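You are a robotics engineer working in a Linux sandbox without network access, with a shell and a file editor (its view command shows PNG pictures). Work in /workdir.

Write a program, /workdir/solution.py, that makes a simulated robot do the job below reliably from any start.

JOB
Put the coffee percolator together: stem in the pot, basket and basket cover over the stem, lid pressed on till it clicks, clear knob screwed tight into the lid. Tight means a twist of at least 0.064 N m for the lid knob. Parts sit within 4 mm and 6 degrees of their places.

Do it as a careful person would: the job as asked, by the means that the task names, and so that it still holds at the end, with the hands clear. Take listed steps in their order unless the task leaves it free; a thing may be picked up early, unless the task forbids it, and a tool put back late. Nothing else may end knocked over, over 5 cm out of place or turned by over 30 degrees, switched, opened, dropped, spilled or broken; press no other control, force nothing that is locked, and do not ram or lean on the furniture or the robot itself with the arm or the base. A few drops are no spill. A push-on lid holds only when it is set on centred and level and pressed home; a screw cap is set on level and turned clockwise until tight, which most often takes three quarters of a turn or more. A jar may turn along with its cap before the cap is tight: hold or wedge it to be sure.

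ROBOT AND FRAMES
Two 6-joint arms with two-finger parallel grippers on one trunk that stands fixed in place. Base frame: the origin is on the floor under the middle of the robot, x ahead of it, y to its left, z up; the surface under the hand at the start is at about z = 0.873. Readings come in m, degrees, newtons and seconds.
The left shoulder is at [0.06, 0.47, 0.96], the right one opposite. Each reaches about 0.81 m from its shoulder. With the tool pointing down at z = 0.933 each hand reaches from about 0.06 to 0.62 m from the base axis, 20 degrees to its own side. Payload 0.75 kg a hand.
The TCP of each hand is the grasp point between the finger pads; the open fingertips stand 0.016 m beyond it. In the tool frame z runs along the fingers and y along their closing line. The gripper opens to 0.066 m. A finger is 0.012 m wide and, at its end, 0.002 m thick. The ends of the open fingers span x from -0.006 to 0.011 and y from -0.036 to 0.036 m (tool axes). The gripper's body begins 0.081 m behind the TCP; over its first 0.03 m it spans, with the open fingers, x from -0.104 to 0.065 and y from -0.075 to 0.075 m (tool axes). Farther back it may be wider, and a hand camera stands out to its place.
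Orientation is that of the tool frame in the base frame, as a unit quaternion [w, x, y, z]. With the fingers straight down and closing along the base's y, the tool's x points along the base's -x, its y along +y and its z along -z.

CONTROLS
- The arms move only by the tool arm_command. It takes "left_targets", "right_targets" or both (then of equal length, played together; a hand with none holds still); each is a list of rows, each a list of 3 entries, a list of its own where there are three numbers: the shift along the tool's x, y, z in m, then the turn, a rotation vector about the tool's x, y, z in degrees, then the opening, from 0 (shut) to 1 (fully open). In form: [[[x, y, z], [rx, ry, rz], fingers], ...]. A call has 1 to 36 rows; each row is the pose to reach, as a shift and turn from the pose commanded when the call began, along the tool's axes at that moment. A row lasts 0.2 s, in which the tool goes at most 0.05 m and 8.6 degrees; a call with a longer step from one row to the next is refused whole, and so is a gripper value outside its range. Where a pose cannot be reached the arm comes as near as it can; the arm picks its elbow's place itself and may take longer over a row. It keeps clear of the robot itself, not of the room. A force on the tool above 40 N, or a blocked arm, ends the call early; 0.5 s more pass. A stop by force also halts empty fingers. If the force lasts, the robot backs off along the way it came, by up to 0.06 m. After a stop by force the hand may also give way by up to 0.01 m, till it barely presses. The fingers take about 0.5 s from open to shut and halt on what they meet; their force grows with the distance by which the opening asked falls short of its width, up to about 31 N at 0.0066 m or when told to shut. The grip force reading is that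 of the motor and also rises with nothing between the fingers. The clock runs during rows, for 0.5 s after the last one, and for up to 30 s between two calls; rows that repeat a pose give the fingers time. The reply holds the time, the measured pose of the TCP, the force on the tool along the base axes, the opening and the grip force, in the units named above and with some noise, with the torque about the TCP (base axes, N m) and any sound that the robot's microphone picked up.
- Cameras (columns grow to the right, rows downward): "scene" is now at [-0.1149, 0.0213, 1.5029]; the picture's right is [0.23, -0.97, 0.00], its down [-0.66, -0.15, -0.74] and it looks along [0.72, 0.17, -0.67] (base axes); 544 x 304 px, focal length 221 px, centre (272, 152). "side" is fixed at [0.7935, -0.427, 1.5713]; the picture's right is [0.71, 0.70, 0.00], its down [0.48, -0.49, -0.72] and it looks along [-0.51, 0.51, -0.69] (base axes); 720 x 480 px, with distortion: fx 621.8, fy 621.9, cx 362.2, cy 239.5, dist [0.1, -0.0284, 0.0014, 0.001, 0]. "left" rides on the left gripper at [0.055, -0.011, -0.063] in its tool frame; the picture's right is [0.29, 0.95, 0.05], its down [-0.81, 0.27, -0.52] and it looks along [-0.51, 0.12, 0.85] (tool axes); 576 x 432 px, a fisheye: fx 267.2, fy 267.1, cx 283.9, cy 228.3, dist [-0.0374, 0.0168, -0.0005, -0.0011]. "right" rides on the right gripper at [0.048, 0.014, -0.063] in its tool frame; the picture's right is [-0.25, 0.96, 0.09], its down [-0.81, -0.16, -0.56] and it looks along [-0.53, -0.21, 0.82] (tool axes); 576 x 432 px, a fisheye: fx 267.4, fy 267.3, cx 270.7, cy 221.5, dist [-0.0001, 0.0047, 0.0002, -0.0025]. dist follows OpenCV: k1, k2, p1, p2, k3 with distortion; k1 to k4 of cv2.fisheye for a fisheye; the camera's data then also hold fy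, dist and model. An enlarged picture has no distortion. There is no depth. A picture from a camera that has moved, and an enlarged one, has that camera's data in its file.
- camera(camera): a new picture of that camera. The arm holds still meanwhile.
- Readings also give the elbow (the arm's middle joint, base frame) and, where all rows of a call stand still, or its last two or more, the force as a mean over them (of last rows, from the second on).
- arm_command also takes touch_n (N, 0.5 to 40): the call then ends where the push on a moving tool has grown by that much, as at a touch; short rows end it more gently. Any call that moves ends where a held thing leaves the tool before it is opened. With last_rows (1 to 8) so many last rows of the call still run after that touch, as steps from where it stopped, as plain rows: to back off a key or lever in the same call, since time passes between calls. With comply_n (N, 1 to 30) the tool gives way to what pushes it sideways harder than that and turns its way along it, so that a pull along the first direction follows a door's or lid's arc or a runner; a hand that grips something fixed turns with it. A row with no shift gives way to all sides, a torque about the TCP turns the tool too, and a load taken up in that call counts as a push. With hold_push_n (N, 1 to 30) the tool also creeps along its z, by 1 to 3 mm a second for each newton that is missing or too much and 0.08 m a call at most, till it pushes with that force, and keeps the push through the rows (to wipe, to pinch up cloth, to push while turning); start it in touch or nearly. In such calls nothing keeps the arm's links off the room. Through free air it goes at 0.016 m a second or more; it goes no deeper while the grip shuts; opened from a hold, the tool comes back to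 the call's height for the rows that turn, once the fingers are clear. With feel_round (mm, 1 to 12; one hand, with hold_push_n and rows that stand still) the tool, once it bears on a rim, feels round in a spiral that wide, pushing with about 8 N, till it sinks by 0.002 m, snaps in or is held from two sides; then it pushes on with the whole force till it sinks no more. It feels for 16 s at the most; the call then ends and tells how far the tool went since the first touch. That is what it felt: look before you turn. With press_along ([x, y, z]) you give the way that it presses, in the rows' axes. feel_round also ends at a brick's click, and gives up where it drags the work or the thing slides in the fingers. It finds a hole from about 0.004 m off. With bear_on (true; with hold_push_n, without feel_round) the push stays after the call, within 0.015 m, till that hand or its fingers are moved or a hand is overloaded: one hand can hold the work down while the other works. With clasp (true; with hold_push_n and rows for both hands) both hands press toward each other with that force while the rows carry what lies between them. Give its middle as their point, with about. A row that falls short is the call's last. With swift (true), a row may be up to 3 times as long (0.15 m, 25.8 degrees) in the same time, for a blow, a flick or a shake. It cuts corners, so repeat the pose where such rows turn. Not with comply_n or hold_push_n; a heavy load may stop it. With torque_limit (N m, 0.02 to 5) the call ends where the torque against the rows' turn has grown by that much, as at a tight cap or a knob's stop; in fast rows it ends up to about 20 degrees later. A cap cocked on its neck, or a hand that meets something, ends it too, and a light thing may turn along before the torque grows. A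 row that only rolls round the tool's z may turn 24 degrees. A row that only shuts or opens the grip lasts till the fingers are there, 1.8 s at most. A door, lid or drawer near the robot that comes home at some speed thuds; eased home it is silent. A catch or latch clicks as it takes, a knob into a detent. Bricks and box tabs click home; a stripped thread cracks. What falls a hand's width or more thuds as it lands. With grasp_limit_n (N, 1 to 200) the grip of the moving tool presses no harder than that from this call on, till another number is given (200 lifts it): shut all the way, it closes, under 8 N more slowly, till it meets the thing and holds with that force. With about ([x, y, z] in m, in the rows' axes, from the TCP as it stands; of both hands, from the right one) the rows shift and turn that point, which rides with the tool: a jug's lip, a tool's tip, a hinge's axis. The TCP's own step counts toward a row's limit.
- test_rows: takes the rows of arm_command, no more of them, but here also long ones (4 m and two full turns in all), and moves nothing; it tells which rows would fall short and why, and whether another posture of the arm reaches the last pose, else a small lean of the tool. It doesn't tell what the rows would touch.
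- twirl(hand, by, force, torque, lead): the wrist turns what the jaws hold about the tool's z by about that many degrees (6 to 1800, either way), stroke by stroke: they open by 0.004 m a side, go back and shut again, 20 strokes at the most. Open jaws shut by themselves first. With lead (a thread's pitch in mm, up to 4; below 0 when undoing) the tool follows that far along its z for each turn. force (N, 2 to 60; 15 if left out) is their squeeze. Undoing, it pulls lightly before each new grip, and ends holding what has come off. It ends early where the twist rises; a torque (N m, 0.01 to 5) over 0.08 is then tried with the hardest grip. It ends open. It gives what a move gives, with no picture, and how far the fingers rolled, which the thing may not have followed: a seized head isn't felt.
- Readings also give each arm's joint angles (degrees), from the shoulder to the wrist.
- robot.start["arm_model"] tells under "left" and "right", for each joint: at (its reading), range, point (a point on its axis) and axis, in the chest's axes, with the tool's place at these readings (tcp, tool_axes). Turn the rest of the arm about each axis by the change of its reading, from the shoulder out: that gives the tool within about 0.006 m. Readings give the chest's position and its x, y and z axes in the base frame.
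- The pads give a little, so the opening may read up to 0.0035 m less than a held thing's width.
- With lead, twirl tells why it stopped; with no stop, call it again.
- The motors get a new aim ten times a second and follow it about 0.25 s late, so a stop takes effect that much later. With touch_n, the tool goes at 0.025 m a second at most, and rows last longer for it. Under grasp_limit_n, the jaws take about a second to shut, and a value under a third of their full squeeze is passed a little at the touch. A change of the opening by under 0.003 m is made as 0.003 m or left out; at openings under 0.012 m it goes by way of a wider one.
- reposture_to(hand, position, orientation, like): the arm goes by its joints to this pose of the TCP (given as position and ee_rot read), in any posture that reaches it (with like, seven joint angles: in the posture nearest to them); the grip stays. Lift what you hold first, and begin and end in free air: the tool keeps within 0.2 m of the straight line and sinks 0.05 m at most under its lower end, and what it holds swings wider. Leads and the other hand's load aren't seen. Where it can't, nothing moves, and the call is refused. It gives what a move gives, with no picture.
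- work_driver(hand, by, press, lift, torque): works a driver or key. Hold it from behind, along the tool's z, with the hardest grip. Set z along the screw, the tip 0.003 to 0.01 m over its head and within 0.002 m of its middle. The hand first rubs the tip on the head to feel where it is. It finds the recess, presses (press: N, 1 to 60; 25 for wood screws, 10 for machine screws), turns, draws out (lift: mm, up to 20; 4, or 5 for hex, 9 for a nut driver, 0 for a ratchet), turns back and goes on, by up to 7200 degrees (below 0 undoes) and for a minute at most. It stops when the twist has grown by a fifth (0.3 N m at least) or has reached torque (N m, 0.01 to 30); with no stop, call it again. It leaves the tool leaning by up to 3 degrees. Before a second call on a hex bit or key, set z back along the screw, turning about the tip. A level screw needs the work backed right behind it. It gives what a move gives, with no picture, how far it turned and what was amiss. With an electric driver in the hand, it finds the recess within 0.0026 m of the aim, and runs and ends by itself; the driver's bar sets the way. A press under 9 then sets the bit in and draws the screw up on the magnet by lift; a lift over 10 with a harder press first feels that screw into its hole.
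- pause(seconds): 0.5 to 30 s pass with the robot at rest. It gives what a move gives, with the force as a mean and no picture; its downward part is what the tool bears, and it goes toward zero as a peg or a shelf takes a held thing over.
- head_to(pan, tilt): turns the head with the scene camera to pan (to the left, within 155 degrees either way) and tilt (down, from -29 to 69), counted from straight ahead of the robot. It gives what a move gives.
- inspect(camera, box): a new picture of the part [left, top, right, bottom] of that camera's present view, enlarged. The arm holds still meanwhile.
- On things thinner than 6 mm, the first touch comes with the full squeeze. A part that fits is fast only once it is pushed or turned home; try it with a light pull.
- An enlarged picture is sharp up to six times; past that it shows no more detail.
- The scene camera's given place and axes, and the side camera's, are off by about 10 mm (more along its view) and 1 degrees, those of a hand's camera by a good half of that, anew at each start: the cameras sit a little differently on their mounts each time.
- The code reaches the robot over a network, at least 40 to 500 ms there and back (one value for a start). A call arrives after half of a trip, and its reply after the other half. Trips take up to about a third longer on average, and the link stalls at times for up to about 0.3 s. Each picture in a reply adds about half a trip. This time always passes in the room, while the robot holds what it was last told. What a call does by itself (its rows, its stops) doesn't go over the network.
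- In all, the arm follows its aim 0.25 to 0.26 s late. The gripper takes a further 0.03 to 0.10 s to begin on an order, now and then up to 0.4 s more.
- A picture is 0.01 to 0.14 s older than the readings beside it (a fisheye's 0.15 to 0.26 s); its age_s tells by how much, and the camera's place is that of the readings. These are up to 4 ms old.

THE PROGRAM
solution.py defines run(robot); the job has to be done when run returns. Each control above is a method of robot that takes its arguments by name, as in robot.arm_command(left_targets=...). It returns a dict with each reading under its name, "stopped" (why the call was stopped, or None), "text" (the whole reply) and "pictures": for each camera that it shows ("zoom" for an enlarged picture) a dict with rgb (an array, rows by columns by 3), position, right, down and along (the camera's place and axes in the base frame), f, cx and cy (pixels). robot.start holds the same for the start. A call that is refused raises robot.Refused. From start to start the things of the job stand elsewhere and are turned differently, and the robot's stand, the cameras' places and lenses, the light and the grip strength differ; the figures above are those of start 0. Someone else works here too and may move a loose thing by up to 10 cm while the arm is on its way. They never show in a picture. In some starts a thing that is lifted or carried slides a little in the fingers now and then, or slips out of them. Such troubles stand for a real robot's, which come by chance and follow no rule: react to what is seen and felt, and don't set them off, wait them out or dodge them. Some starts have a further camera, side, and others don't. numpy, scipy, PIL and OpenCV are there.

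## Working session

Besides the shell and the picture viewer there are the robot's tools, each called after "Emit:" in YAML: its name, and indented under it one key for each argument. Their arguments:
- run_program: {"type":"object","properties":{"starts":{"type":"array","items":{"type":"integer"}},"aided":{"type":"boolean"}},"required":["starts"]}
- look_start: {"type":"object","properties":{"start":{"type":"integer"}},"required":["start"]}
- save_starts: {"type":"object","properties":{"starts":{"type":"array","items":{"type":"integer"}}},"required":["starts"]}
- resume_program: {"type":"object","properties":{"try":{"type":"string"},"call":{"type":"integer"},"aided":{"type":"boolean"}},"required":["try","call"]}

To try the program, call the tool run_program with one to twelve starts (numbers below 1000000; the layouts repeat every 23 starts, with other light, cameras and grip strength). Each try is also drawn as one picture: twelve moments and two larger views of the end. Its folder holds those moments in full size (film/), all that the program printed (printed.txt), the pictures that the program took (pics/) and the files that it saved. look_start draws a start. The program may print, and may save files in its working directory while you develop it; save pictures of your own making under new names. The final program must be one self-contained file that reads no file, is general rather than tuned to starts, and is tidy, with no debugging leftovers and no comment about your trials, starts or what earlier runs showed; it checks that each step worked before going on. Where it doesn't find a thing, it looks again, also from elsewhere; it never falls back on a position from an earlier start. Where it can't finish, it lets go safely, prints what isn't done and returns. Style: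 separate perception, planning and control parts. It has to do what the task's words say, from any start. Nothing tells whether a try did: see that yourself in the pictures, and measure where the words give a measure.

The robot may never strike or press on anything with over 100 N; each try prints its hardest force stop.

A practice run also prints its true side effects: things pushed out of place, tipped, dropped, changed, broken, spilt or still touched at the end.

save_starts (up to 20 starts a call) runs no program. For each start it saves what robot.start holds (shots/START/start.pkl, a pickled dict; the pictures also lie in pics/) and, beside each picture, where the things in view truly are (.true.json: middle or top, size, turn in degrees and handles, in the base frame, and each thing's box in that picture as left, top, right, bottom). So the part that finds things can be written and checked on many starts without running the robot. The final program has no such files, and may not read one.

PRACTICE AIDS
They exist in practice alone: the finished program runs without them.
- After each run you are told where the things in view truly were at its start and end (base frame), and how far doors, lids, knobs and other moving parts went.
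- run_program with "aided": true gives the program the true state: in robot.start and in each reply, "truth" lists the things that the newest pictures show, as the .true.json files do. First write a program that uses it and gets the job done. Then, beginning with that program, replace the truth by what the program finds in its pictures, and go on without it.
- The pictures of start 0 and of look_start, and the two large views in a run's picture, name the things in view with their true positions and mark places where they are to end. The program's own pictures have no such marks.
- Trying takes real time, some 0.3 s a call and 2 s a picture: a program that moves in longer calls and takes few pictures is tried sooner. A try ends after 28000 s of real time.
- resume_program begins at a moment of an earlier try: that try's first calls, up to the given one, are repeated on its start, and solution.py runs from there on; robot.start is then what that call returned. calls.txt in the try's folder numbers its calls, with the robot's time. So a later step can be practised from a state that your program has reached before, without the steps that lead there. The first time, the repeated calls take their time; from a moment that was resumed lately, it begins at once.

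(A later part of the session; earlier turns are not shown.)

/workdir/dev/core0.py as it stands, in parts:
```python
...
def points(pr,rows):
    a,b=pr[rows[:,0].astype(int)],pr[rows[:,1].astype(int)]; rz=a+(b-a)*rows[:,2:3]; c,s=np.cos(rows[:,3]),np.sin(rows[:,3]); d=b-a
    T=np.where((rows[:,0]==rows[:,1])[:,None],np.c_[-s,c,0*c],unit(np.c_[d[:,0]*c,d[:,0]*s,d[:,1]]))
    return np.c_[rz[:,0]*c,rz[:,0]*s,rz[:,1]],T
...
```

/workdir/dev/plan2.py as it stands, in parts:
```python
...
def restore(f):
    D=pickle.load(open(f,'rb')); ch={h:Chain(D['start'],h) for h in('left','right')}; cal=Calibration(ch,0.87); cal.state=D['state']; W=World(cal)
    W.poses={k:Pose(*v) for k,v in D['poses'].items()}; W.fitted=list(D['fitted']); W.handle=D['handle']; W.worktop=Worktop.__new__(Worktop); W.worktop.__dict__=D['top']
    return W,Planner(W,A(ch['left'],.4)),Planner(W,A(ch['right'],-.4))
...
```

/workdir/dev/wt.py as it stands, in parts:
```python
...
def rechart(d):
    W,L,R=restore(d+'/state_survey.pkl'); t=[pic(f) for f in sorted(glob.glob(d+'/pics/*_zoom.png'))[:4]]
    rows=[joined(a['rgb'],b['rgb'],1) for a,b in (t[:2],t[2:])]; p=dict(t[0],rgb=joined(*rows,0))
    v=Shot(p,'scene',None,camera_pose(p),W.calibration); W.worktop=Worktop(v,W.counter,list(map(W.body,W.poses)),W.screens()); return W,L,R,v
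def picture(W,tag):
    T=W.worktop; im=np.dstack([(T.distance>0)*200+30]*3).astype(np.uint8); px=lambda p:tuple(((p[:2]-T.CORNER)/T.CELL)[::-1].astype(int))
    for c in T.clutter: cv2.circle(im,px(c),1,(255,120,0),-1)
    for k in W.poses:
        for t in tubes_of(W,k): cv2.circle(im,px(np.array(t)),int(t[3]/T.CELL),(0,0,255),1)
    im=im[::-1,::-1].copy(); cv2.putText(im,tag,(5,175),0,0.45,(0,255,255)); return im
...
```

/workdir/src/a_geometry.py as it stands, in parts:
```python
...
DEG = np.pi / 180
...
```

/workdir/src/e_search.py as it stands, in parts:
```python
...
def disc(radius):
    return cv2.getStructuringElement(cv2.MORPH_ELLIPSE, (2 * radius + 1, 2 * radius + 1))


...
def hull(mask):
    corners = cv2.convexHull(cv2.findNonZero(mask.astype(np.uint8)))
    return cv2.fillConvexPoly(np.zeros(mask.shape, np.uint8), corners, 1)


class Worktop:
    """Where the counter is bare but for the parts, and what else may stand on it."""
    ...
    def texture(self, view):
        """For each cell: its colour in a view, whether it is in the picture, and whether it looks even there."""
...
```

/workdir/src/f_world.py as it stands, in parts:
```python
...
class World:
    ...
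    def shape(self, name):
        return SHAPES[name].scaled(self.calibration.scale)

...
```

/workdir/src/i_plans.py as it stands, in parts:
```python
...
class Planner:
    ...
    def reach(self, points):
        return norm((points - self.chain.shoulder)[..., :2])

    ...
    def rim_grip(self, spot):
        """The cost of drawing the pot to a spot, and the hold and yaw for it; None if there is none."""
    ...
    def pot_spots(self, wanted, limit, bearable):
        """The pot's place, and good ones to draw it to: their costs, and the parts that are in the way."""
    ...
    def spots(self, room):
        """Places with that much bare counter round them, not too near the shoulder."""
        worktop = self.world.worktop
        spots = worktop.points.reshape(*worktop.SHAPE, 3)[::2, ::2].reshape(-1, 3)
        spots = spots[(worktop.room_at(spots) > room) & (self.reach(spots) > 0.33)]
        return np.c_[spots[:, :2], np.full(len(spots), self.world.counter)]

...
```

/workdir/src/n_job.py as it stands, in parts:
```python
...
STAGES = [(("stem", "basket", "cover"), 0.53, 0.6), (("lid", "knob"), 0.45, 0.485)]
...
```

```bash
cd /workdir/dev; cat > /tmp/r227.py <<'E'
from plan2 import *
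import matplotlib; 
for f in ['survey','c095','c180','c195','c232']:
    W,L,R=restore(f'/workdir/runs/068_start227/state_{f}.pkl')
    print(f,{k:np.round(v.p[:2],3).tolist() for k,v in W.poses.items()},'handle',W.handle/DEG,W.fitted)
    for names,w,l in STAGES:
        print(' ',names)
        for c,s,b in L.pot_spots(w,l,l+0.01):
            print('    ',round(c,2),s[:2],round(L.reach(s),3),b,round(L.rim_grip(s)[0],2) if f in('c180',) else '', round(R.rim_grip(s)[0],2) if f in('c180',) else '')
E
sed -i 's/^import matplotlib; $//' /tmp/r227.py; cp /tmp/r227.py r227.py; python3 r227.py
```

```text
survey {'pot': [0.546, 0.013], 'stem': [0.479, 0.112], 'lid': [0.434, -0.219], 'basket': [0.533, 0.202], 'cover': [0.402, 0.028], 'knob': [0.459, -0.133]} handle -86.0 []
  ('stem', 'basket', 'cover')
     6.44 [0.546 0.013] 0.667 []  
     2.42 [0.516 0.084] 0.597 ['stem']  
     2.81 [0.476 0.06 ] 0.584 ['stem', 'cover']  
     2.84 [0.428 0.02 ] 0.581 ['stem', 'cover']  
     2.91 [0.54  0.124] 0.592 ['stem', 'basket']  
     2.98 [0.564 0.156] 0.594 ['stem', 'basket']  
     6.44 [0.546 0.013] 0.667 []  
     6.62 [0.62  0.084] 0.68 []  
     6.64 [0.588 0.028] 0.689 []  
     6.7 [ 0.548 -0.028] 0.697 []  
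     6.72 [0.644 0.116] 0.683 []  
     6.8 [ 0.588 -0.012] 0.715 []  
     6.82 [0.628 0.044] 0.71 []  
  ('lid', 'knob')
     7.08 [0.546 0.013] 0.667 []  
     7.08 [0.546 0.013] 0.667 []  
     7.26 [0.62  0.084] 0.68 []  
     7.28 [0.588 0.028] 0.689 []  
     7.34 [ 0.548 -0.028] 0.697 []  
     7.36 [0.644 0.116] 0.683 []  
     7.44 [ 0.588 -0.012] 0.715 []  
     7.46 [0.628 0.044] 0.71 []  
     7.59 [0.66  0.076] 0.718 []  
     7.6 [0.58  0.068] 0.657 []  
     7.65 [0.628 0.004] 0.735 []  
     7.66 [ 0.58  -0.052] 0.737 []  
     7.77 [ 0.508 -0.02 ] 0.664 []  
c095 {'pot': [0.515, 0.085], 'lid': [0.434, -0.219], 'basket': [0.533, 0.202], 'cover': [0.402, 0.028], 'knob': [0.459, -0.133], 'stem': [0.395, -0.076]} handle -86.0 []
  ('stem', 'basket', 'cover')
     0.0 [0.515 0.085] 0.596 []  
     0.0 [0.515 0.085] 0.596 []  
     1.75 [0.476 0.06 ] 0.584 ['cover']  
     1.81 [0.54  0.124] 0.592 ['basket']  
     1.89 [0.564 0.156] 0.594 ['basket']  
     2.82 [0.428 0.02 ] 0.581 ['cover', 'stem']  
     6.19 [0.548 0.06 ] 0.637 []  
     6.43 [0.54 0.02] 0.658 []  
     6.44 [0.588 0.068] 0.664 []  
     6.6 [0.58  0.028] 0.682 []  
     6.71 [ 0.54 -0.02] 0.686 []  
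     6.71 [0.628 0.076] 0.691 []  
     6.85 [0.62  0.036] 0.709 []  
  ('lid', 'knob')
     6.7 [0.515 0.085] 0.596 []  
     6.7 [0.515 0.085] 0.596 []  
     6.83 [0.548 0.06 ] 0.637 []  
     7.07 [0.54 0.02] 0.658 []  
     7.08 [0.588 0.068] 0.664 []  
     7.24 [0.58  0.028] 0.682 []  
     7.35 [ 0.54 -0.02] 0.686 []  
     7.35 [0.628 0.076] 0.691 []  
     7.39 [0.476 0.06 ] 0.584 ['cover']  
     7.45 [0.54  0.124] 0.592 ['basket']  
     7.49 [0.62  0.036] 0.709 []  
     7.5 [ 0.58  -0.012] 0.709 []  
     7.53 [0.564 0.156] 0.594 ['basket']  
c180 {'pot': [0.517, 0.084], 'lid': [0.434, -0.219], 'knob': [0.459, -0.133], 'stem': [0.517, 0.084], 'basket': [0.516, 0.085], 'cover': [0.516, 0.085]} handle -86.0 ['stem', 'basket', 'cover']
  ('stem', 'basket', 'cover')
     0.0 [0.517 0.084] 0.598 [] 0.55 3.56
     0.0 [0.517 0.084] 0.598 [] 0.55 3.56
     0.75 [0.476 0.06 ] 0.584 [] 0.49 3.59
     0.81 [0.54  0.124] 0.592 [] 0.52 inf
     0.82 [0.428 0.02 ] 0.581 [] 0.48 3.66
     0.89 [0.564 0.156] 0.594 [] 0.53 inf
     6.03 [0.476 0.02 ] 0.613 [] 0.52 3.63
     6.06 [0.516 0.044] 0.624 [] 0.57 3.57
     6.12 [0.564 0.092] 0.63 [] 0.61 6.27
     6.18 [0.588 0.124] 0.631 [] 0.62 inf
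     6.27 [0.612 0.156] 0.635 [] 0.68 inf
     6.28 [0.556 0.052] 0.649 [] 0.86 3.65
     6.35 [0.516 0.004] 0.652 [] 0.91 3.61
  ('lid', 'knob')
     6.18 [0.517 0.084] 0.598 [] 0.55 3.56
     6.18 [0.517 0.084] 0.598 [] 0.55 3.56
     6.39 [0.476 0.06 ] 0.584 [] 0.49 3.59
     6.45 [0.54  0.124] 0.592 [] 0.52 inf
     6.46 [0.428 0.02 ] 0.581 [] 0.48 3.66
     6.53 [0.564 0.156] 0.594 [] 0.53 inf
     6.67 [0.476 0.02 ] 0.613 [] 0.52 3.63
     6.7 [0.516 0.044] 0.624 [] 0.57 3.57
     6.76 [0.564 0.092] 0.63 [] 0.61 6.27
     6.82 [0.588 0.124] 0.631 [] 0.62 inf
     6.91 [0.612 0.156] 0.635 [] 0.68 inf
     6.92 [0.556 0.052] 0.649 [] 0.86 3.65
     6.99 [0.516 0.004] 0.652 [] 0.91 3.61
c195 {'pot': [0.517, 0.084], 'knob': [0.459, -0.133], 'stem': [0.517, 0.084], 'basket': [0.516, 0.085], 'cover': [0.516, 0.085], 'lid': [0.413, -0.027]} handle -86.0 ['stem', 'basket', 'cover']
  ('stem', 'basket', 'cover')
     0.0 [0.517 0.084] 0.598 []  
     0.0 [0.517 0.084] 0.598 []  
     0.81 [0.54  0.124] 0.592 []  
     0.89 [0.564 0.156] 0.594 []  
     1.75 [0.476 0.06 ] 0.584 ['lid']  
     1.82 [0.428 0.02 ] 0.581 ['lid']  
     6.12 [0.564 0.092] 0.63 []  
     6.18 [0.588 0.124] 0.631 []  
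     6.2 [0.532 0.044] 0.636 []  
     6.27 [0.612 0.156] 0.635 []  
     6.39 [0.572 0.052] 0.661 []  
     6.48 [0.604 0.084] 0.667 []  
     6.54 [0.556 0.012] 0.675 []  
  ('lid', 'knob')
     6.18 [0.517 0.084] 0.598 []  
     6.18 [0.517 0.084] 0.598 []  
     6.45 [0.54  0.124] 0.592 []  
     6.53 [0.564 0.156] 0.594 []  
     6.76 [0.564 0.092] 0.63 []  
     6.82 [0.588 0.124] 0.631 []  
     6.84 [0.532 0.044] 0.636 []  
     6.91 [0.612 0.156] 0.635 []  
     7.03 [0.572 0.052] 0.661 []  
     7.12 [0.604 0.084] 0.667 []  
     7.18 [0.556 0.012] 0.675 []  
     7.24 [0.636 0.116] 0.676 []  
     7.38 [0.612 0.044] 0.697 []  
c232 {'pot': [0.516, 0.084], 'knob': [0.459, -0.133], 'stem': [0.516, 0.084], 'basket': [0.516, 0.085], 'cover': [0.515, 0.084], 'lid': [0.516, 0.084]} handle -86.0 ['stem', 'basket', 'cover', 'lid']
  ('stem', 'basket', 'cover')
     0.0 [0.516 0.084] 0.598 []  
     0.0 [0.516 0.084] 0.598 []  
     0.75 [0.476 0.06 ] 0.584 []  
     0.81 [0.54  0.124] 0.592 []  
     0.82 [0.428 0.02 ] 0.581 []  
     0.89 [0.564 0.156] 0.594 []  
     6.03 [0.476 0.02 ] 0.613 []  
     6.06 [0.516 0.044] 0.624 []  
     6.12 [0.564 0.092] 0.63 []  
     6.18 [0.588 0.124] 0.631 []  
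     6.27 [0.612 0.156] 0.635 []  
     6.28 [0.556 0.052] 0.649 []  
     6.35 [0.516 0.004] 0.652 []  
  ('lid', 'knob')
     6.18 [0.516 0.084] 0.598 []  
     6.18 [0.516 0.084] 0.598 []  
     6.39 [0.476 0.06 ] 0.584 []  
     6.45 [0.54  0.124] 0.592 []  
     6.46 [0.428 0.02 ] 0.581 []  
     6.53 [0.564 0.156] 0.594 []  
     6.67 [0.476 0.02 ] 0.613 []  
     6.7 [0.516 0.044] 0.624 []  
     6.76 [0.564 0.092] 0.63 []  
     6.82 [0.588 0.124] 0.631 []  
     6.91 [0.612 0.156] 0.635 []  
     6.92 [0.556 0.052] 0.649 []  
     6.99 [0.516 0.004] 0.652 []  
```

```bash
cd /workdir; cat src/f_world.py; cat src/m_crew.py; ls dev
```

```text
# ---------------------------------------------------------------------------
# Perception: what is believed about the parts
# ---------------------------------------------------------------------------

ORDER = ["stem", "basket", "cover", "lid", "knob"]
# Height of each part's foot over that of the pot when it has been set in, in mm.
SEATS = {"pot": 0.0, "stem": 3.5, "basket": 67.2, "cover": 107.3, "lid": 127.2, "knob": 157.5}
# Tilts (degrees) at which the parts come to rest after a fall, and from which they can be stood up again.
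FALLEN = {"stem": [104.5], "basket": [90], "cover": [180], "lid": [180], "knob": [50, 90, 128, 180]}
# Tilts at which a part is sought that may lean on something.
LEANS = [10, 20, 30]


class World:
    """Where the parts were last seen, which are in the pot, and which one a search has just shown unmoved."""

    def __init__(self, calibration):
        self.calibration = calibration
        self.poses, self.fitted, self.unmoved = {}, [], None
        self.handle, self.worktop = 0.0, None

    @property
    def counter(self):
        return self.calibration.counter

    def length(self, drawn):
        """A length of the drawings (mm) as it is on these parts (m)."""
        return drawn * MM * self.calibration.scale

    def shape(self, name):
        return SHAPES[name].scaled(self.calibration.scale)

    def body(self, name):
        return Body(self.shape(name), self.poses[name])

    def standing(self, place):
        return Pose([place[0], place[1], self.counter])

    def stands(self, pose):
        """Whether a part at this pose stands upright on the counter."""
        return pose.axis[2] > np.cos(10 * DEG) and abs(pose.p[2] - self.counter) < 0.02

    def lies(self, name):
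        return self.poses[name].axis[2] < np.cos(14 * DEG)

    def rests(self, name, tilts):
        """Poses of a part at these tilts and all bearings, as it rests with its middle over the origin."""
        shape, poses = self.shape(name), []
        for tilt in np.multiply(tilts, DEG):
            count = 1 + int(np.sin(tilt) * np.clip(shape.radius / MM, 20, 36))
            for way in np.arange(count) * 2 * np.pi / count:
                body = Body(shape, Pose(R=leaning(way, tilt)))
                poses.append(body.pose.shifted(-np.r_[body.middle[:2], body.bottom()]))
        return poses

    def seat(self, name):
        return self.poses["pot"].shifted(UP * self.length(SEATS[name]))

    def assembly(self):
        return ["pot", *self.fitted]

    def landmark(self, name):
        """The part by which to find that one, and how high it sits: a lid hides most of its pot."""
        return ("lid", self.length(SEATS["lid"])) if name == "pot" and "lid" in self.fitted else (name, 0.0)

    def loose(self):
        return [name for name in self.poses if name not in self.assembly()]

    def footprint(self, name):
        """Discs (x, y, radius) that cover a part as seen from above."""
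        body = self.body(name)
        return np.array([(*body.at(z)[:2], r) for r, z in body.shape.profile])

    def room_round(self, name, points):
        """How far points lie from a part, as seen from above."""
        discs = self.footprint(name)
        return (norm(points[..., None, :2] - discs[:, :2]) - discs[:, 2]).min(axis=-1)

    def crowding(self, name):
        """The loose parts that may keep a hand from that one, the nearest first."""
        gaps = {other: self.room_round(name, self.body(other).middle) - self.shape(other).radius
                for other in self.loose() if other != name}
        return sorted((other for other in gaps if gaps[other] < 0.07), key=gaps.get)

    def screens(self, but=None):
        """What may hide a part."""
        screens = [self.body(name) for name in self.poses if name != but]
        return screens + handle_and_spout(self.body("pot"), self.handle)

    def neighbours(self, name):
        """What may hide a part that has been moved."""
        return list(map(self.body, self.loose())) if name == "pot" else self.screens(name)

    def put(self, name, pose):
        """Notes where a part is; what is in the pot goes along with it."""
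        if name == "pot":
            for inside in filter(self.in_pot, ORDER):
                self.poses[inside] = self.poses[inside].shifted(pose.p - self.poses["pot"].p)
        self.poses[name] = pose

    def note(self, name, sighting):
        """Takes in a sighting of a part's landmark."""
        height = self.landmark(name)[1]
        self.put(name, resting_pose(sighting, self.counter + height).shifted(-UP * height))

    def adopt_marks(self):
        """Takes over the places of the parts that the calibration has been done on."""
        for name, mark in self.calibration.marks.items():
            self.put(name, self.standing(self.calibration.state[mark:mark + 2]))

    def foreseen(self, spots, due):
        """The world as it will be with some parts at other spots, when that part is due."""
        later = copy.copy(self)
        later.poses = {**self.poses, **{name: Pose(spot) for name, spot in spots.items()}}
        later.fitted = ORDER[:ORDER.index(due)]
        later.poses.update({name: later.seat(name) for name in later.fitted})
        return later

    def in_pot(self, name):
        """Whether a part is in or on the pot, fitted or not."""
        return name in self.poses and norm((self.body(name).middle - self.poses["pot"].p)[:2]) < 0.05


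def point_at_height(sighting, mark, height):
    """The point at mark on a sighted part's axis, its depth weighed against the height it should have."""
    point = sighting.at(mark)
    ray = unit(point - sighting.eye.p)
    vagueness = ray @ np.linalg.inv(sighting.weight[:5, :5] + np.eye(5))[:3, :3] @ ray
    vagueness += (norm(point - sighting.eye.p) * 0.25 * MM / sighting.shape.radius) ** 2
    return point + ray * ray[2] * (height - point[2]) * vagueness / (vagueness * ray[2] ** 2 + (1 * MM) ** 2)


def resting_pose(sighting, level):
    """The pose that a sighting speaks for, given that a part near that level rests on it."""
    shape, pose = sighting.shape, sighting.pose
    mark = shape.pivot if shape.height < 0.14 * shape.scale else 0.1
    if abs(sighting.bottom() - level) > 0.04:
        return pose
    if pose.axis[2] > np.cos(10 * DEG):
        return Pose(point_at_height(sighting, mark, level + mark) - UP * mark)
    height = level + sighting.at(mark)[2] - sighting.bottom()
    return pose.shifted(point_at_height(sighting, mark, height) - sighting.at(mark))
# ---------------------------------------------------------------------------
# Control: finding the parts with the head and both hands
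# ---------------------------------------------------------------------------

class Crew:
    """The head and both hands. The left hand does the work, and the right one helps."""

    def __init__(self, robot):
        chains = {side: Chain(robot.start, side) for side in ("left", "right")}
        self.robot, self.calibration = robot, Calibration(chains, counter=0.87)
        self.world = World(self.calibration)
        self.hands = [Hand(robot, self.world, Arm(robot, side, self.calibration)) for side in chains]
        self.worker, self.helper = self.hands
        self.head = Camera(robot, "scene", self.calibration)
        self.first_view, self.sought = None, []

    def middle(self):
        """The middle of the counter that the arms reach."""
        return np.array([0.45, 0.05, self.world.counter])

    def ready(self, hand):
        """Has the other hand get out of the way, and this one calibrated."""
        for other in self.hands:
            if other is not hand:
                other.park()
        if not hand.calibrated:
            hand.calibrate(6 if hand is self.worker else 4)
        return hand

    def nearest_hand(self, point):
        far = self.worker.planner.reach(point) > 0.72 > self.helper.planner.reach(point)
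        return self.ready(self.helper if far else self.worker)

    def survey(self):
        """Finds the parts and the free room, and calibrates the cameras and the working arm."""
        if not self.first_view:
            self.look_over()
        self.ready(self.worker)
        for name in ORDER:
            if name not in self.world.poses:
                self.chart()
                self.seek_on_counter(name, thorough=False)
        self.chart()

    def look_over(self):
        """Finds the opaque parts from the head."""
        for hand in self.hands:
            hand.arm.follow([hand.arm.joints_for(hand.rest)], 0.04)
        for pan, tilt in ((5, 45), (15, 42), (-10, 42)):
            self.robot.head_to(pan=pan, tilt=tilt)
            self.head.adopt(self.head.picture())
            view, found = self.head.overview(), {}
            for name in ("pot", "stem", "lid", "basket", "cover"):
                if sighting := find(view, SHAPES[name], [Pose()], self.middle(), 0.45, [*found.values()], 0.08):
                    found[name] = sighting
            if "pot" in found:
                break
        else:
            raise Trouble("the pot cannot be found")
        for name, sighting in found.items():
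            self.calibration.add_mark(name, sighting.pose.p)
            self.calibration.add_standing(name, view, sighting)
        self.world.adopt_marks()
        self.first_view = view
        self.chart()

    def chart(self):
        """Reads the pot's handle and the bare counter off the first view, as it is calibrated by now."""
        world, view = self.world, self.first_view
        view.pose = self.head.pose
        world.handle = find_handle(view, world.body("pot"), world.neighbours("pot"), world.handle)
        world.worktop = Worktop(view, world.counter, list(map(world.body, world.poses)), world.screens())

    def strayed(self):
        """The opaque parts that the head does not show where they are believed to be."""
        for hand in self.hands:
            hand.park()
        world, view = self.world, self.head.overview()
        return {name for name in set(world.poses) - {"knob"}
                if not locate(view, world.body(name), world.screens(name), 0.008).sure()}

    def seek(self, name, thorough):
        """Finds a part anew, first where it was last; tells whether it did."""
        return (self.world.in_pot(name) and self.seek_in_pot(name)
                or self.seek_on_counter(name, thorough) or self.seek_in_pot(name))

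    def seek_in_pot(self, name):
        """Looks in and on the pot from two sides. A knob lost over the pot is left to be felt for in the lid."""
        world, hand, earlier = self.world, self.ready(self.worker), []
        rim, seat = world.body("pot").top, world.seat(name).p
        while name not in ("pot", "knob") and len(earlier) < 2:
            earlier.append(hand.arm.q)
            if not hand.face(rim, "pot", earlier):
                continue
            rests = world.rests(name, [0, *LEANS])
            perched = find(hand.camera.wide(), world.shape(name), rests, rim, 0.05, hand.screens(name), 0.02)
            inside = hand.examine(name, seat + UP * 0.01, [0, *LEANS], 0.03)[1]
            sighting = max(perched or inside, inside, key=Sighting.merit)
            if sighting.unmistakable() and sighting.pose.p[2] > seat[2] - (0.03 if name == "stem" else 0.008):
                world.put(name, sighting.pose)
                return True
        return name == "knob" and world.in_pot(name)

    def seek_on_counter(self, name, thorough):
        world = self.world
        for view, screens, middle, reach in self.search_views(name):
            screens = screens + world.neighbours(name)
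            if sighting := next(filter(None, self.make_out(name, thorough, view, screens, middle, reach)), None):
                world.note(name, sighting)
                if name == "pot":
                    world.handle = find_handle(view, world.body("pot"), screens, world.handle)
                return True
        return False

    def search_views(self, name):
        """Views in which to look for a part: near where it was, from the head, then from above the counter.

        Every third search leaves out the first of these, lest something there keep passing for the part.
        """
        world = self.world
        self.sought.append(name)
        if name in world.poses and self.sought.count(name) % 3:
            middle = world.body(name).middle
            hand = self.nearest_hand(middle)
            hand.face(middle, name, [hand.arm.q], (0.24, 0.3))
            yield hand.camera.wide(), hand.own_screens(), world.standing(middle).p, 0.15
        for hand in self.hands:
            hand.park()
        yield self.head.overview(), [], self.middle(), 0.45
        for spot in self.worker.planner.search_spots(name, self.head.pose.p):
            hand = self.nearest_hand(spot)
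            if hand.face(spot + UP * 0.015, name, distances=(0.24, 0.3, 0.36)):
                yield hand.camera.wide(), hand.own_screens(), spot, 0.15

    def make_out(self, name, thorough, view, screens, middle, reach):
        """Follows up what may be that part in a view, and yields a sighting or None for each lead.

        A thorough search, as for anything clear, is also for a fallen part, and takes a close look at each lead.
        """
        world = self.world
        landmark, height = world.landmark(name)
        shape = world.shape(landmark)
        if name == "pot" or not (thorough or shape.clear):
            yield find(view, shape, [Pose(UP * height)], middle, reach, screens, 0.02)
            return
        for tilts in [[0]] if shape.clear else [[0], FALLEN[name], LEANS]:
            hit = find(view, shape, world.rests(name, tilts), middle, reach, screens, 0.02)
            leads = [Body(shape, resting_pose(hit, world.counter)).middle] if hit else []
            if shape.clear:
                leads += list(world.worktop.oddities(view, screens, middle, reach, shape.radius))
            for lead in leads:
                yield self.nearest_hand(lead).identify(name, lead, sorted({0, *tilts, *FALLEN[name]}))
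a162.py
a165.py
brief.sh
bundle.py
cal1.py
cal2.py
cmp_shapes.py
common.py
core0.py
dbg.py
e1.py
e2.py
e3.py
ed.py
explib.py
fing0.py
flip.py
handle.py
hys1.py
hys2.py
kf.py
kin0.py
knob1.py
ko.py
kx.py
kx2.py
lay.py
lb.py
lb2.py
lb3.py
lib.py
map.py
mc.py
mk.sh
mont.py
plan1.py
plan2.py
plan3.py
plan4.py
plot.py
r227.py
rescore.py
resume.py
rz.py
sag1.py
shapes0.py
surv.py
t_cal.py
t_ctrl.py
t_drop.py
t_fall.py
t_fine.py
t_full.py
t_hys.py
t_p1.py
t_p2.py
t_p3.py
t_p4.py
t_p5.py
t_p6.py
t_phys.py
t_pop.py
t_res.py
t_s1.py
t_sab.py
t_slip.py
t_survey.py
t_tiles.py
t_up0.py
t_up1.py
t_up2.py
t_up3.py
tile1.py
tile2.py
tile3.py
tile4.py
under.py
under2.py
wi.py
wt.py
```

```bash
cd /workdir; cat dev/wt.py; grep -n "class Worktop" -A95 src/e_search.py; ls runs | grep -E "start(20|43|66|89|112|135|158|181|204|227)$"; ls runs/068_start227/pics | head -20
```

```text
"recharts the worktop of earlier runs from their saved head pictures"
from plan2 import *
import json
def pic(f):
    d=json.load(open(f[:-3]+'json')); d['rgb']=cv2.imread(f)[...,::-1].copy(); return d
def rechart(d):
    W,L,R=restore(d+'/state_survey.pkl'); t=[pic(f) for f in sorted(glob.glob(d+'/pics/*_zoom.png'))[:4]]
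    rows=[joined(a['rgb'],b['rgb'],1) for a,b in (t[:2],t[2:])]; p=dict(t[0],rgb=joined(*rows,0))
    v=Shot(p,'scene',None,camera_pose(p),W.calibration); W.worktop=Worktop(v,W.counter,list(map(W.body,W.poses)),W.screens()); return W,L,R,v
def picture(W,tag):
    T=W.worktop; im=np.dstack([(T.distance>0)*200+30]*3).astype(np.uint8); px=lambda p:tuple(((p[:2]-T.CORNER)/T.CELL)[::-1].astype(int))
    for c in T.clutter: cv2.circle(im,px(c),1,(255,120,0),-1)
    for k in W.poses:
        for t in tubes_of(W,k): cv2.circle(im,px(np.array(t)),int(t[3]/T.CELL),(0,0,255),1)
    im=im[::-1,::-1].copy(); cv2.putText(im,tag,(5,175),0,0.45,(0,255,255)); return im
if __name__=='__main__':
    ims=[picture(rechart(f[:-17])[0],f.split('/')[-2]) for pat in sys.argv[1:] for f in sorted(glob.glob(f'/workdir/runs/{pat}*/state_survey.pkl'))]
    ims+=[0*ims[0]]*(-len(ims)%6); cv2.imwrite('/workdir/view/m.png',np.vstack([np.hstack(ims[i:i+6]) for i in range(0,len(ims),6)]))
110:class Worktop:
111-    """Where the counter is bare but for the parts, and what else may stand on it."""
112-
113-    CELL, CORNER, SHAPE = 4 * MM, np.array([0.14, -0.5]), (180, 275)
114-    TALLEST, SPECK = 0.11, 0.04 ** 2
115-
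116-    def __init__(self, view, counter, parts, screens):
117-        cells = np.indices(self.SHAPE).reshape(2, -1).T
118-        self.points = np.c_[cells * self.CELL + self.CORNER, np.full(len(cells), counter)]
119-        aparts = [norm((self.points - part.pose.p)[:, :2]) - part.shape.radius for part in parts]
120-        apart = np.min(aparts, axis=0).reshape(self.SHAPE)
121-        screens = screens + [Block(part.extent()) for part in parts if part.shape.height < 0.1]
122-        behind = hidden(self.points, view.pose.p, screens).reshape(self.SHAPE)
123-        plain = self.plain(view, apart) | (apart < 0)
124-        bare = cv2.morphologyEx(plain | cv2.dilate(behind.astype(np.uint8), disc(3)), cv2.MORPH_CLOSE, disc(3))
125-        bare = 1 - without_specks(1 - bare, self.SPECK / self.CELL ** 2)
126-        within = hull(plain)
127-        self.distance = cv2.distanceTransform(np.pad(bare & within, 1), cv2.DIST_L2, 5)[1:-1, 1:-1] * self.CELL
128-        self.clutter = self.carve(within & (1 - bare), view.pose.p, counter)
129-
130-    def texture(self, view):
131-        """For each cell: its colour in a view, whether it is in the picture, and whether it looks even there."""
132-        soft = np.log(cv2.GaussianBlur(view.image, (0, 0), 1.2) + 25)
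133-        across, down = cv2.Sobel(soft, -1, 1, 0), cv2.Sobel(soft, -1, 0, 1)
134-        upright_seam, level_seam = (slice(middle - 6, middle + 6) for middle in view.size // 2)
135-        across[:, upright_seam] = down[level_seam] = 0
136-        slope = np.hypot(across, down).mean(axis=2) / 8
137-        grain = max(0.01, 1.4 * np.median(slope))
138-        edges = without_specks(cv2.morphologyEx(slope, cv2.MORPH_TOPHAT, disc(5)) > grain, 30)
139-        pixels = view.project(self.points).reshape(*self.SHAPE, 2)
140-        shown = view.holds(pixels)
141-        return sample(soft, pixels), shown, shown & (sample(cv2.dilate(edges, disc(2)), pixels) == 0)
142-
143-    def oddities(self, view, screens, middle, reach, radius):
144-        """Where a view shows something of about that radius on the bare counter, within reach of middle."""
145-        _, shown, even = self.texture(view)
146-        known = hidden(self.points, view.pose.p, screens).reshape(self.SHAPE) | (self.distance == 0)
147-        odd = (shown & ~even) & (cv2.dilate(known.astype(np.uint8), disc(2)) == 0)
148-        shares = cv2.GaussianBlur(odd.astype(float), (0, 0), 0.7 * radius / self.CELL).ravel()
149-        shares[(shares < 0.25) | (norm(self.points - middle) > reach)] = -np.inf
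150-        behind, eye = self.points[best_apart(self.points, shares, 3 * radius, 3)], view.pose.p
151-        return behind + (eye - behind) * radius / (eye[2] - behind[:, 2:])
152-
153-    def plain(self, view, apart):
154-        """The cells of the even surface that the parts stand on."""
155-        colours, _, even = self.texture(view)
156-        labels = cv2.connectedComponents(cv2.erode(even.astype(np.uint8), disc(2)))[1]
157-        beside = (labels > 0) & (apart > 0) & (apart < 0.03)
158-        main = labels == np.bincount(labels[beside]).argmax()
159-        votes = np.bincount(labels[beside & (hull(main | (apart < 0)) > 0)])
160-        tone = np.median(colours[main], axis=0)
161-        shades = {label: np.median(colours[labels == label], axis=0) - tone for label in np.flatnonzero(votes > 8)}
162-        kept = [label for label, shade in shades.items() if np.ptp(shade) < 0.12 and abs(shade.mean()) < 0.7]
163-        return cv2.dilate(np.isin(labels, kept).astype(np.uint8), disc(3))
164-
165-    def carve(self, taken, eye, counter):
166-        """Columns (x, y, 0, radius, top) that hold whatever else stands on the counter."""
167-        taken = cv2.morphologyEx(taken, cv2.MORPH_OPEN, disc(2))
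168-        feet = self.points.reshape(*self.SHAPE, 3)[::4, ::4][taken[::4, ::4] > 0]
169-        tops = np.full(len(feet), self.TALLEST)
170-        for height in np.arange(self.TALLEST, 0, -0.005):
171-            shadows = eye + (feet - eye) * (eye[2] - counter) / (eye[2] - counter - height)
172-            tops[self.room_at(shadows) > 0] = height
173-        return np.c_[feet[:, :2], np.tile([0, 3 * self.CELL], (len(feet), 1)), counter + tops]
174-
175-    def room_at(self, points):
176-        """How far the bare counter extends round each point."""
177-        cells = np.rint((points[..., :2] - self.CORNER) / self.CELL).astype(int)
178-        return self.distance[tuple(np.moveaxis(cells.clip(0, np.array(self.SHAPE) - 1), -1, 0))]
023_start66
024_start20
027_start20
037_start135
047_start158
056_start181
059_start204
065_start204
068_start227
000_left.json
000_left.png
000_right.json
000_right.png
000_scene.json
000_scene.png
000_side.json
000_side.png
005_scene.json
005_scene.png
006_zoom.json
006_zoom.png
007_zoom.json
007_zoom.png
008_zoom.json
008_zoom.png
009_zoom.json
009_zoom.png
012_zoom.json
012_zoom.png
```

```bash
cd /workdir/dev; cat > r227.py <<'E'
from wt import *
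ims=[]
for d in ['037_start135','047_start158','056_start181','059_start204','068_start227']:
    d='/workdir/runs/'+d
    try:
        W,L,R,v=rechart(d)
    except Exception as e:
        print(d,e); continue
    ims.append(cv2.resize(picture(W,d[-12:]),None,fx=2,fy=2,interpolation=0))
    print(d,L.reach(L.spots(W.shape('pot').radius+.015)).min())
    last=v
W,L,R=restore(d+'/state_survey.pkl'); ims.append(cv2.resize(picture(W,'as run'),None,fx=2,fy=2,interpolation=0))
ims+=[0*ims[0]]*(-len(ims)%3)
cv2.imwrite('/workdir/view/m.png',np.vstack([np.hstack(ims[i:i+3]) for i in range(0,len(ims),3)]))
cv2.imwrite('/workdir/view/a.png',last.rgb[...,::-1])
E
python3 r227.py
```

```text
/workdir/runs/037_start135 0.4718724615825763
/workdir/runs/047_start158 0.4671886235772442
/workdir/runs/056_start181 0.46710643326762263
/workdir/runs/059_start204 0.4718143808745129
/workdir/runs/068_start227 0.5740372984397443
```

View /workdir/view/m.png

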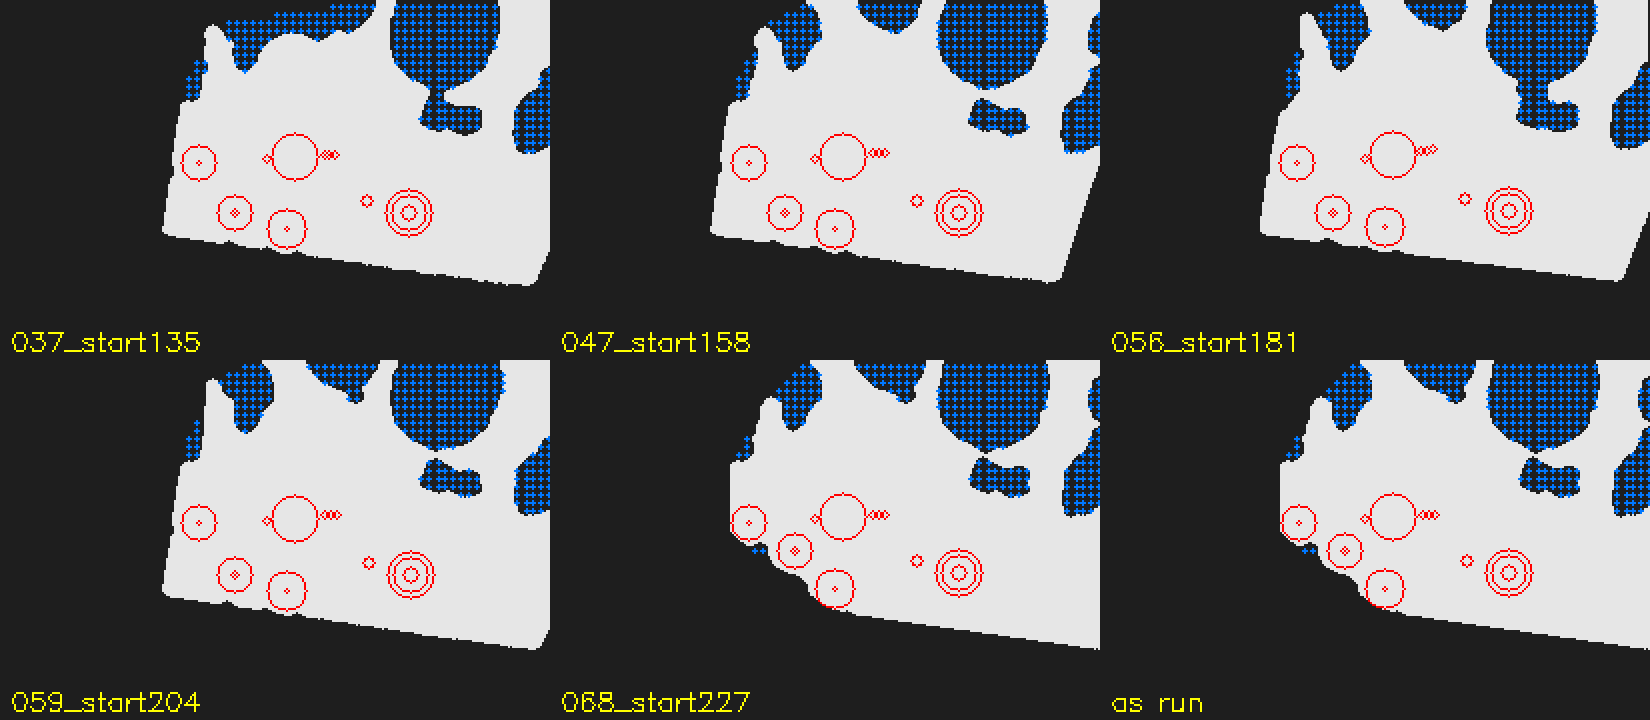

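View /workdir/view/a.png

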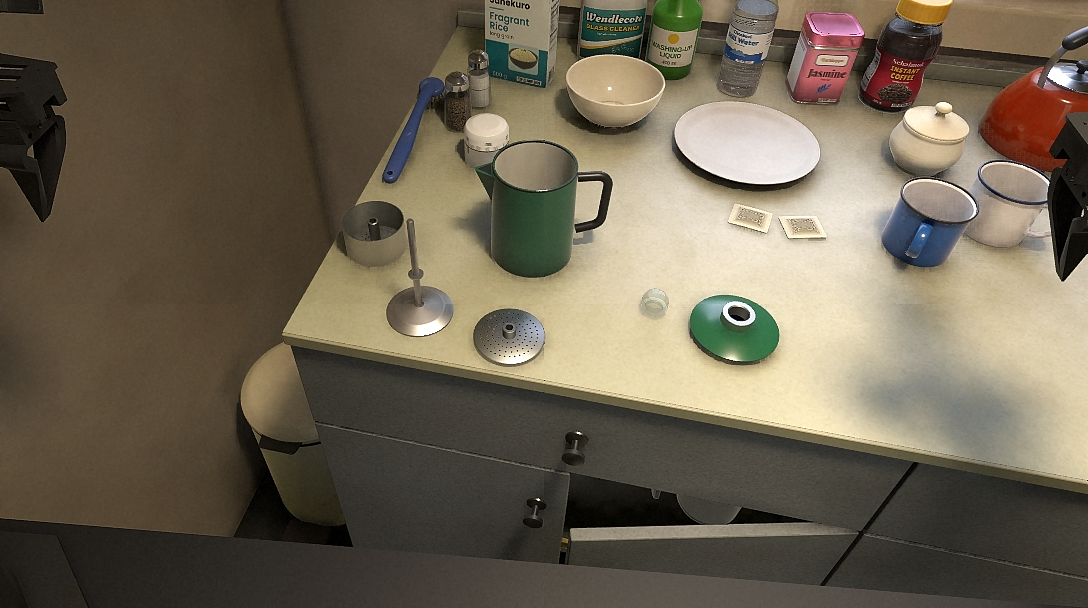

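```bash
cd /workdir/dev; cat > r227.py <<'E'
from wt import *
import wt
LOG=[]
def plain(self, view, apart):
    colours, _, even = self.texture(view)
    labels = cv2.connectedComponents(cv2.erode(even.astype(np.uint8), disc(2)))[1]
    beside = (labels > 0) & (apart > 0) & (apart < 0.03)
    main = labels == np.bincount(labels[beside]).argmax()
    H=hull(main | (apart < 0)) > 0
    votes = np.bincount(labels[beside & H],minlength=labels.max()+1)
    allv = np.bincount(labels[beside],minlength=labels.max()+1)
    tone = np.median(colours[main], axis=0)
    for l in np.flatnonzero(allv>0):
        if (labels==l).sum()==main.sum(): continue
        sh=np.median(colours[labels == l], axis=0) - tone
        P=self.points[(labels==l).ravel()].mean(0)
        print('   label',l,'size',(labels==l).sum(),'beside',allv[l],'votes',votes[l],'ptp %.3f mean %.2f'%(np.ptp(sh),sh.mean()),P[:2])
    LOG.append((labels,H,apart))
    return old(self,view,apart)
old=Worktop.plain; Worktop.plain=plain
for d in ['037_start135','047_start158','056_start181','059_start204','068_start227']:
    print(d); rechart('/workdir/runs/'+d)
rng=np.random.default_rng(1); ims=[]
for labels,H,apart in LOG:
    pal=rng.integers(60,255,(labels.max()+1,3)); pal[0]=0; im=pal[labels].astype(np.uint8); im[apart<0]=255; im[cv2.morphologyEx(H.astype(np.uint8),cv2.MORPH_GRADIENT,disc(1))>0]=(0,0,255)
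    ims.append(cv2.resize(im[::-1,::-1].copy(),None,fx=2,fy=2,interpolation=0))
ims+=[0*ims[0]]*(-len(ims)%3)
cv2.imwrite('/workdir/view/m.png',np.vstack([np.hstack(ims[i:i+3]) for i in range(0,len(ims),3)]))
E
python3 r227.py
```

```text
037_start135
   label 18 size 39 beside 39 votes 24 ptp 0.058 mean -0.07 [0.383 0.094]
   label 19 size 412 beside 121 votes 13 ptp 0.062 mean -0.19 [0.433 0.218]
   label 21 size 1 beside 1 votes 1 ptp 0.061 mean -0.10 [0.416 0.08 ]
   label 23 size 1 beside 1 votes 1 ptp 0.058 mean -0.27 [0.484 0.172]
   label 24 size 391 beside 137 votes 137 ptp 0.328 mean -1.02 [0.592 0.004]
   label 26 size 8 beside 4 votes 4 ptp 0.094 mean -0.88 [0.589 0.079]
047_start158
   label 10 size 47 beside 46 votes 28 ptp 0.039 mean -0.15 [0.387 0.095]
   label 11 size 1 beside 1 votes 0 ptp 0.045 mean -0.18 [0.384 0.152]
   label 12 size 471 beside 150 votes 52 ptp 0.044 mean -0.25 [0.438 0.218]
   label 16 size 572 beside 148 votes 148 ptp 0.366 mean -1.10 [0.584 0.011]
   label 19 size 6 beside 2 votes 2 ptp 0.072 mean -0.89 [0.602 0.211]
056_start181
   label 17 size 39 beside 39 votes 28 ptp 0.045 mean -0.15 [0.388 0.097]
   label 18 size 469 beside 154 votes 49 ptp 0.043 mean -0.23 [0.439 0.221]
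   label 22 size 580 beside 146 votes 146 ptp 0.389 mean -1.05 [0.589 0.015]
   label 23 size 12 beside 6 votes 0 ptp 0.058 mean -0.82 [0.594 0.24 ]
059_start204
   label 12 size 39 beside 39 votes 28 ptp 0.030 mean -0.07 [0.381 0.092]
   label 13 size 457 beside 150 votes 45 ptp 0.034 mean -0.17 [0.435 0.216]
   label 16 size 491 beside 137 votes 137 ptp 0.320 mean -1.10 [0.584 0.007]
   label 19 size 7 beside 1 votes 1 ptp 0.006 mean -0.70 [0.59  0.078]
068_start227
   label 46 size 38 beside 26 votes 5 ptp 0.127 mean -0.13 [0.386 0.093]
   label 47 size 425 beside 65 votes 15 ptp 0.148 mean -0.26 [0.436 0.217]
   label 50 size 521 beside 144 votes 144 ptp 0.324 mean -1.01 [0.583 0.01 ]
   label 52 size 6 beside 1 votes 1 ptp 0.124 mean -0.83 [0.595 0.081]
```

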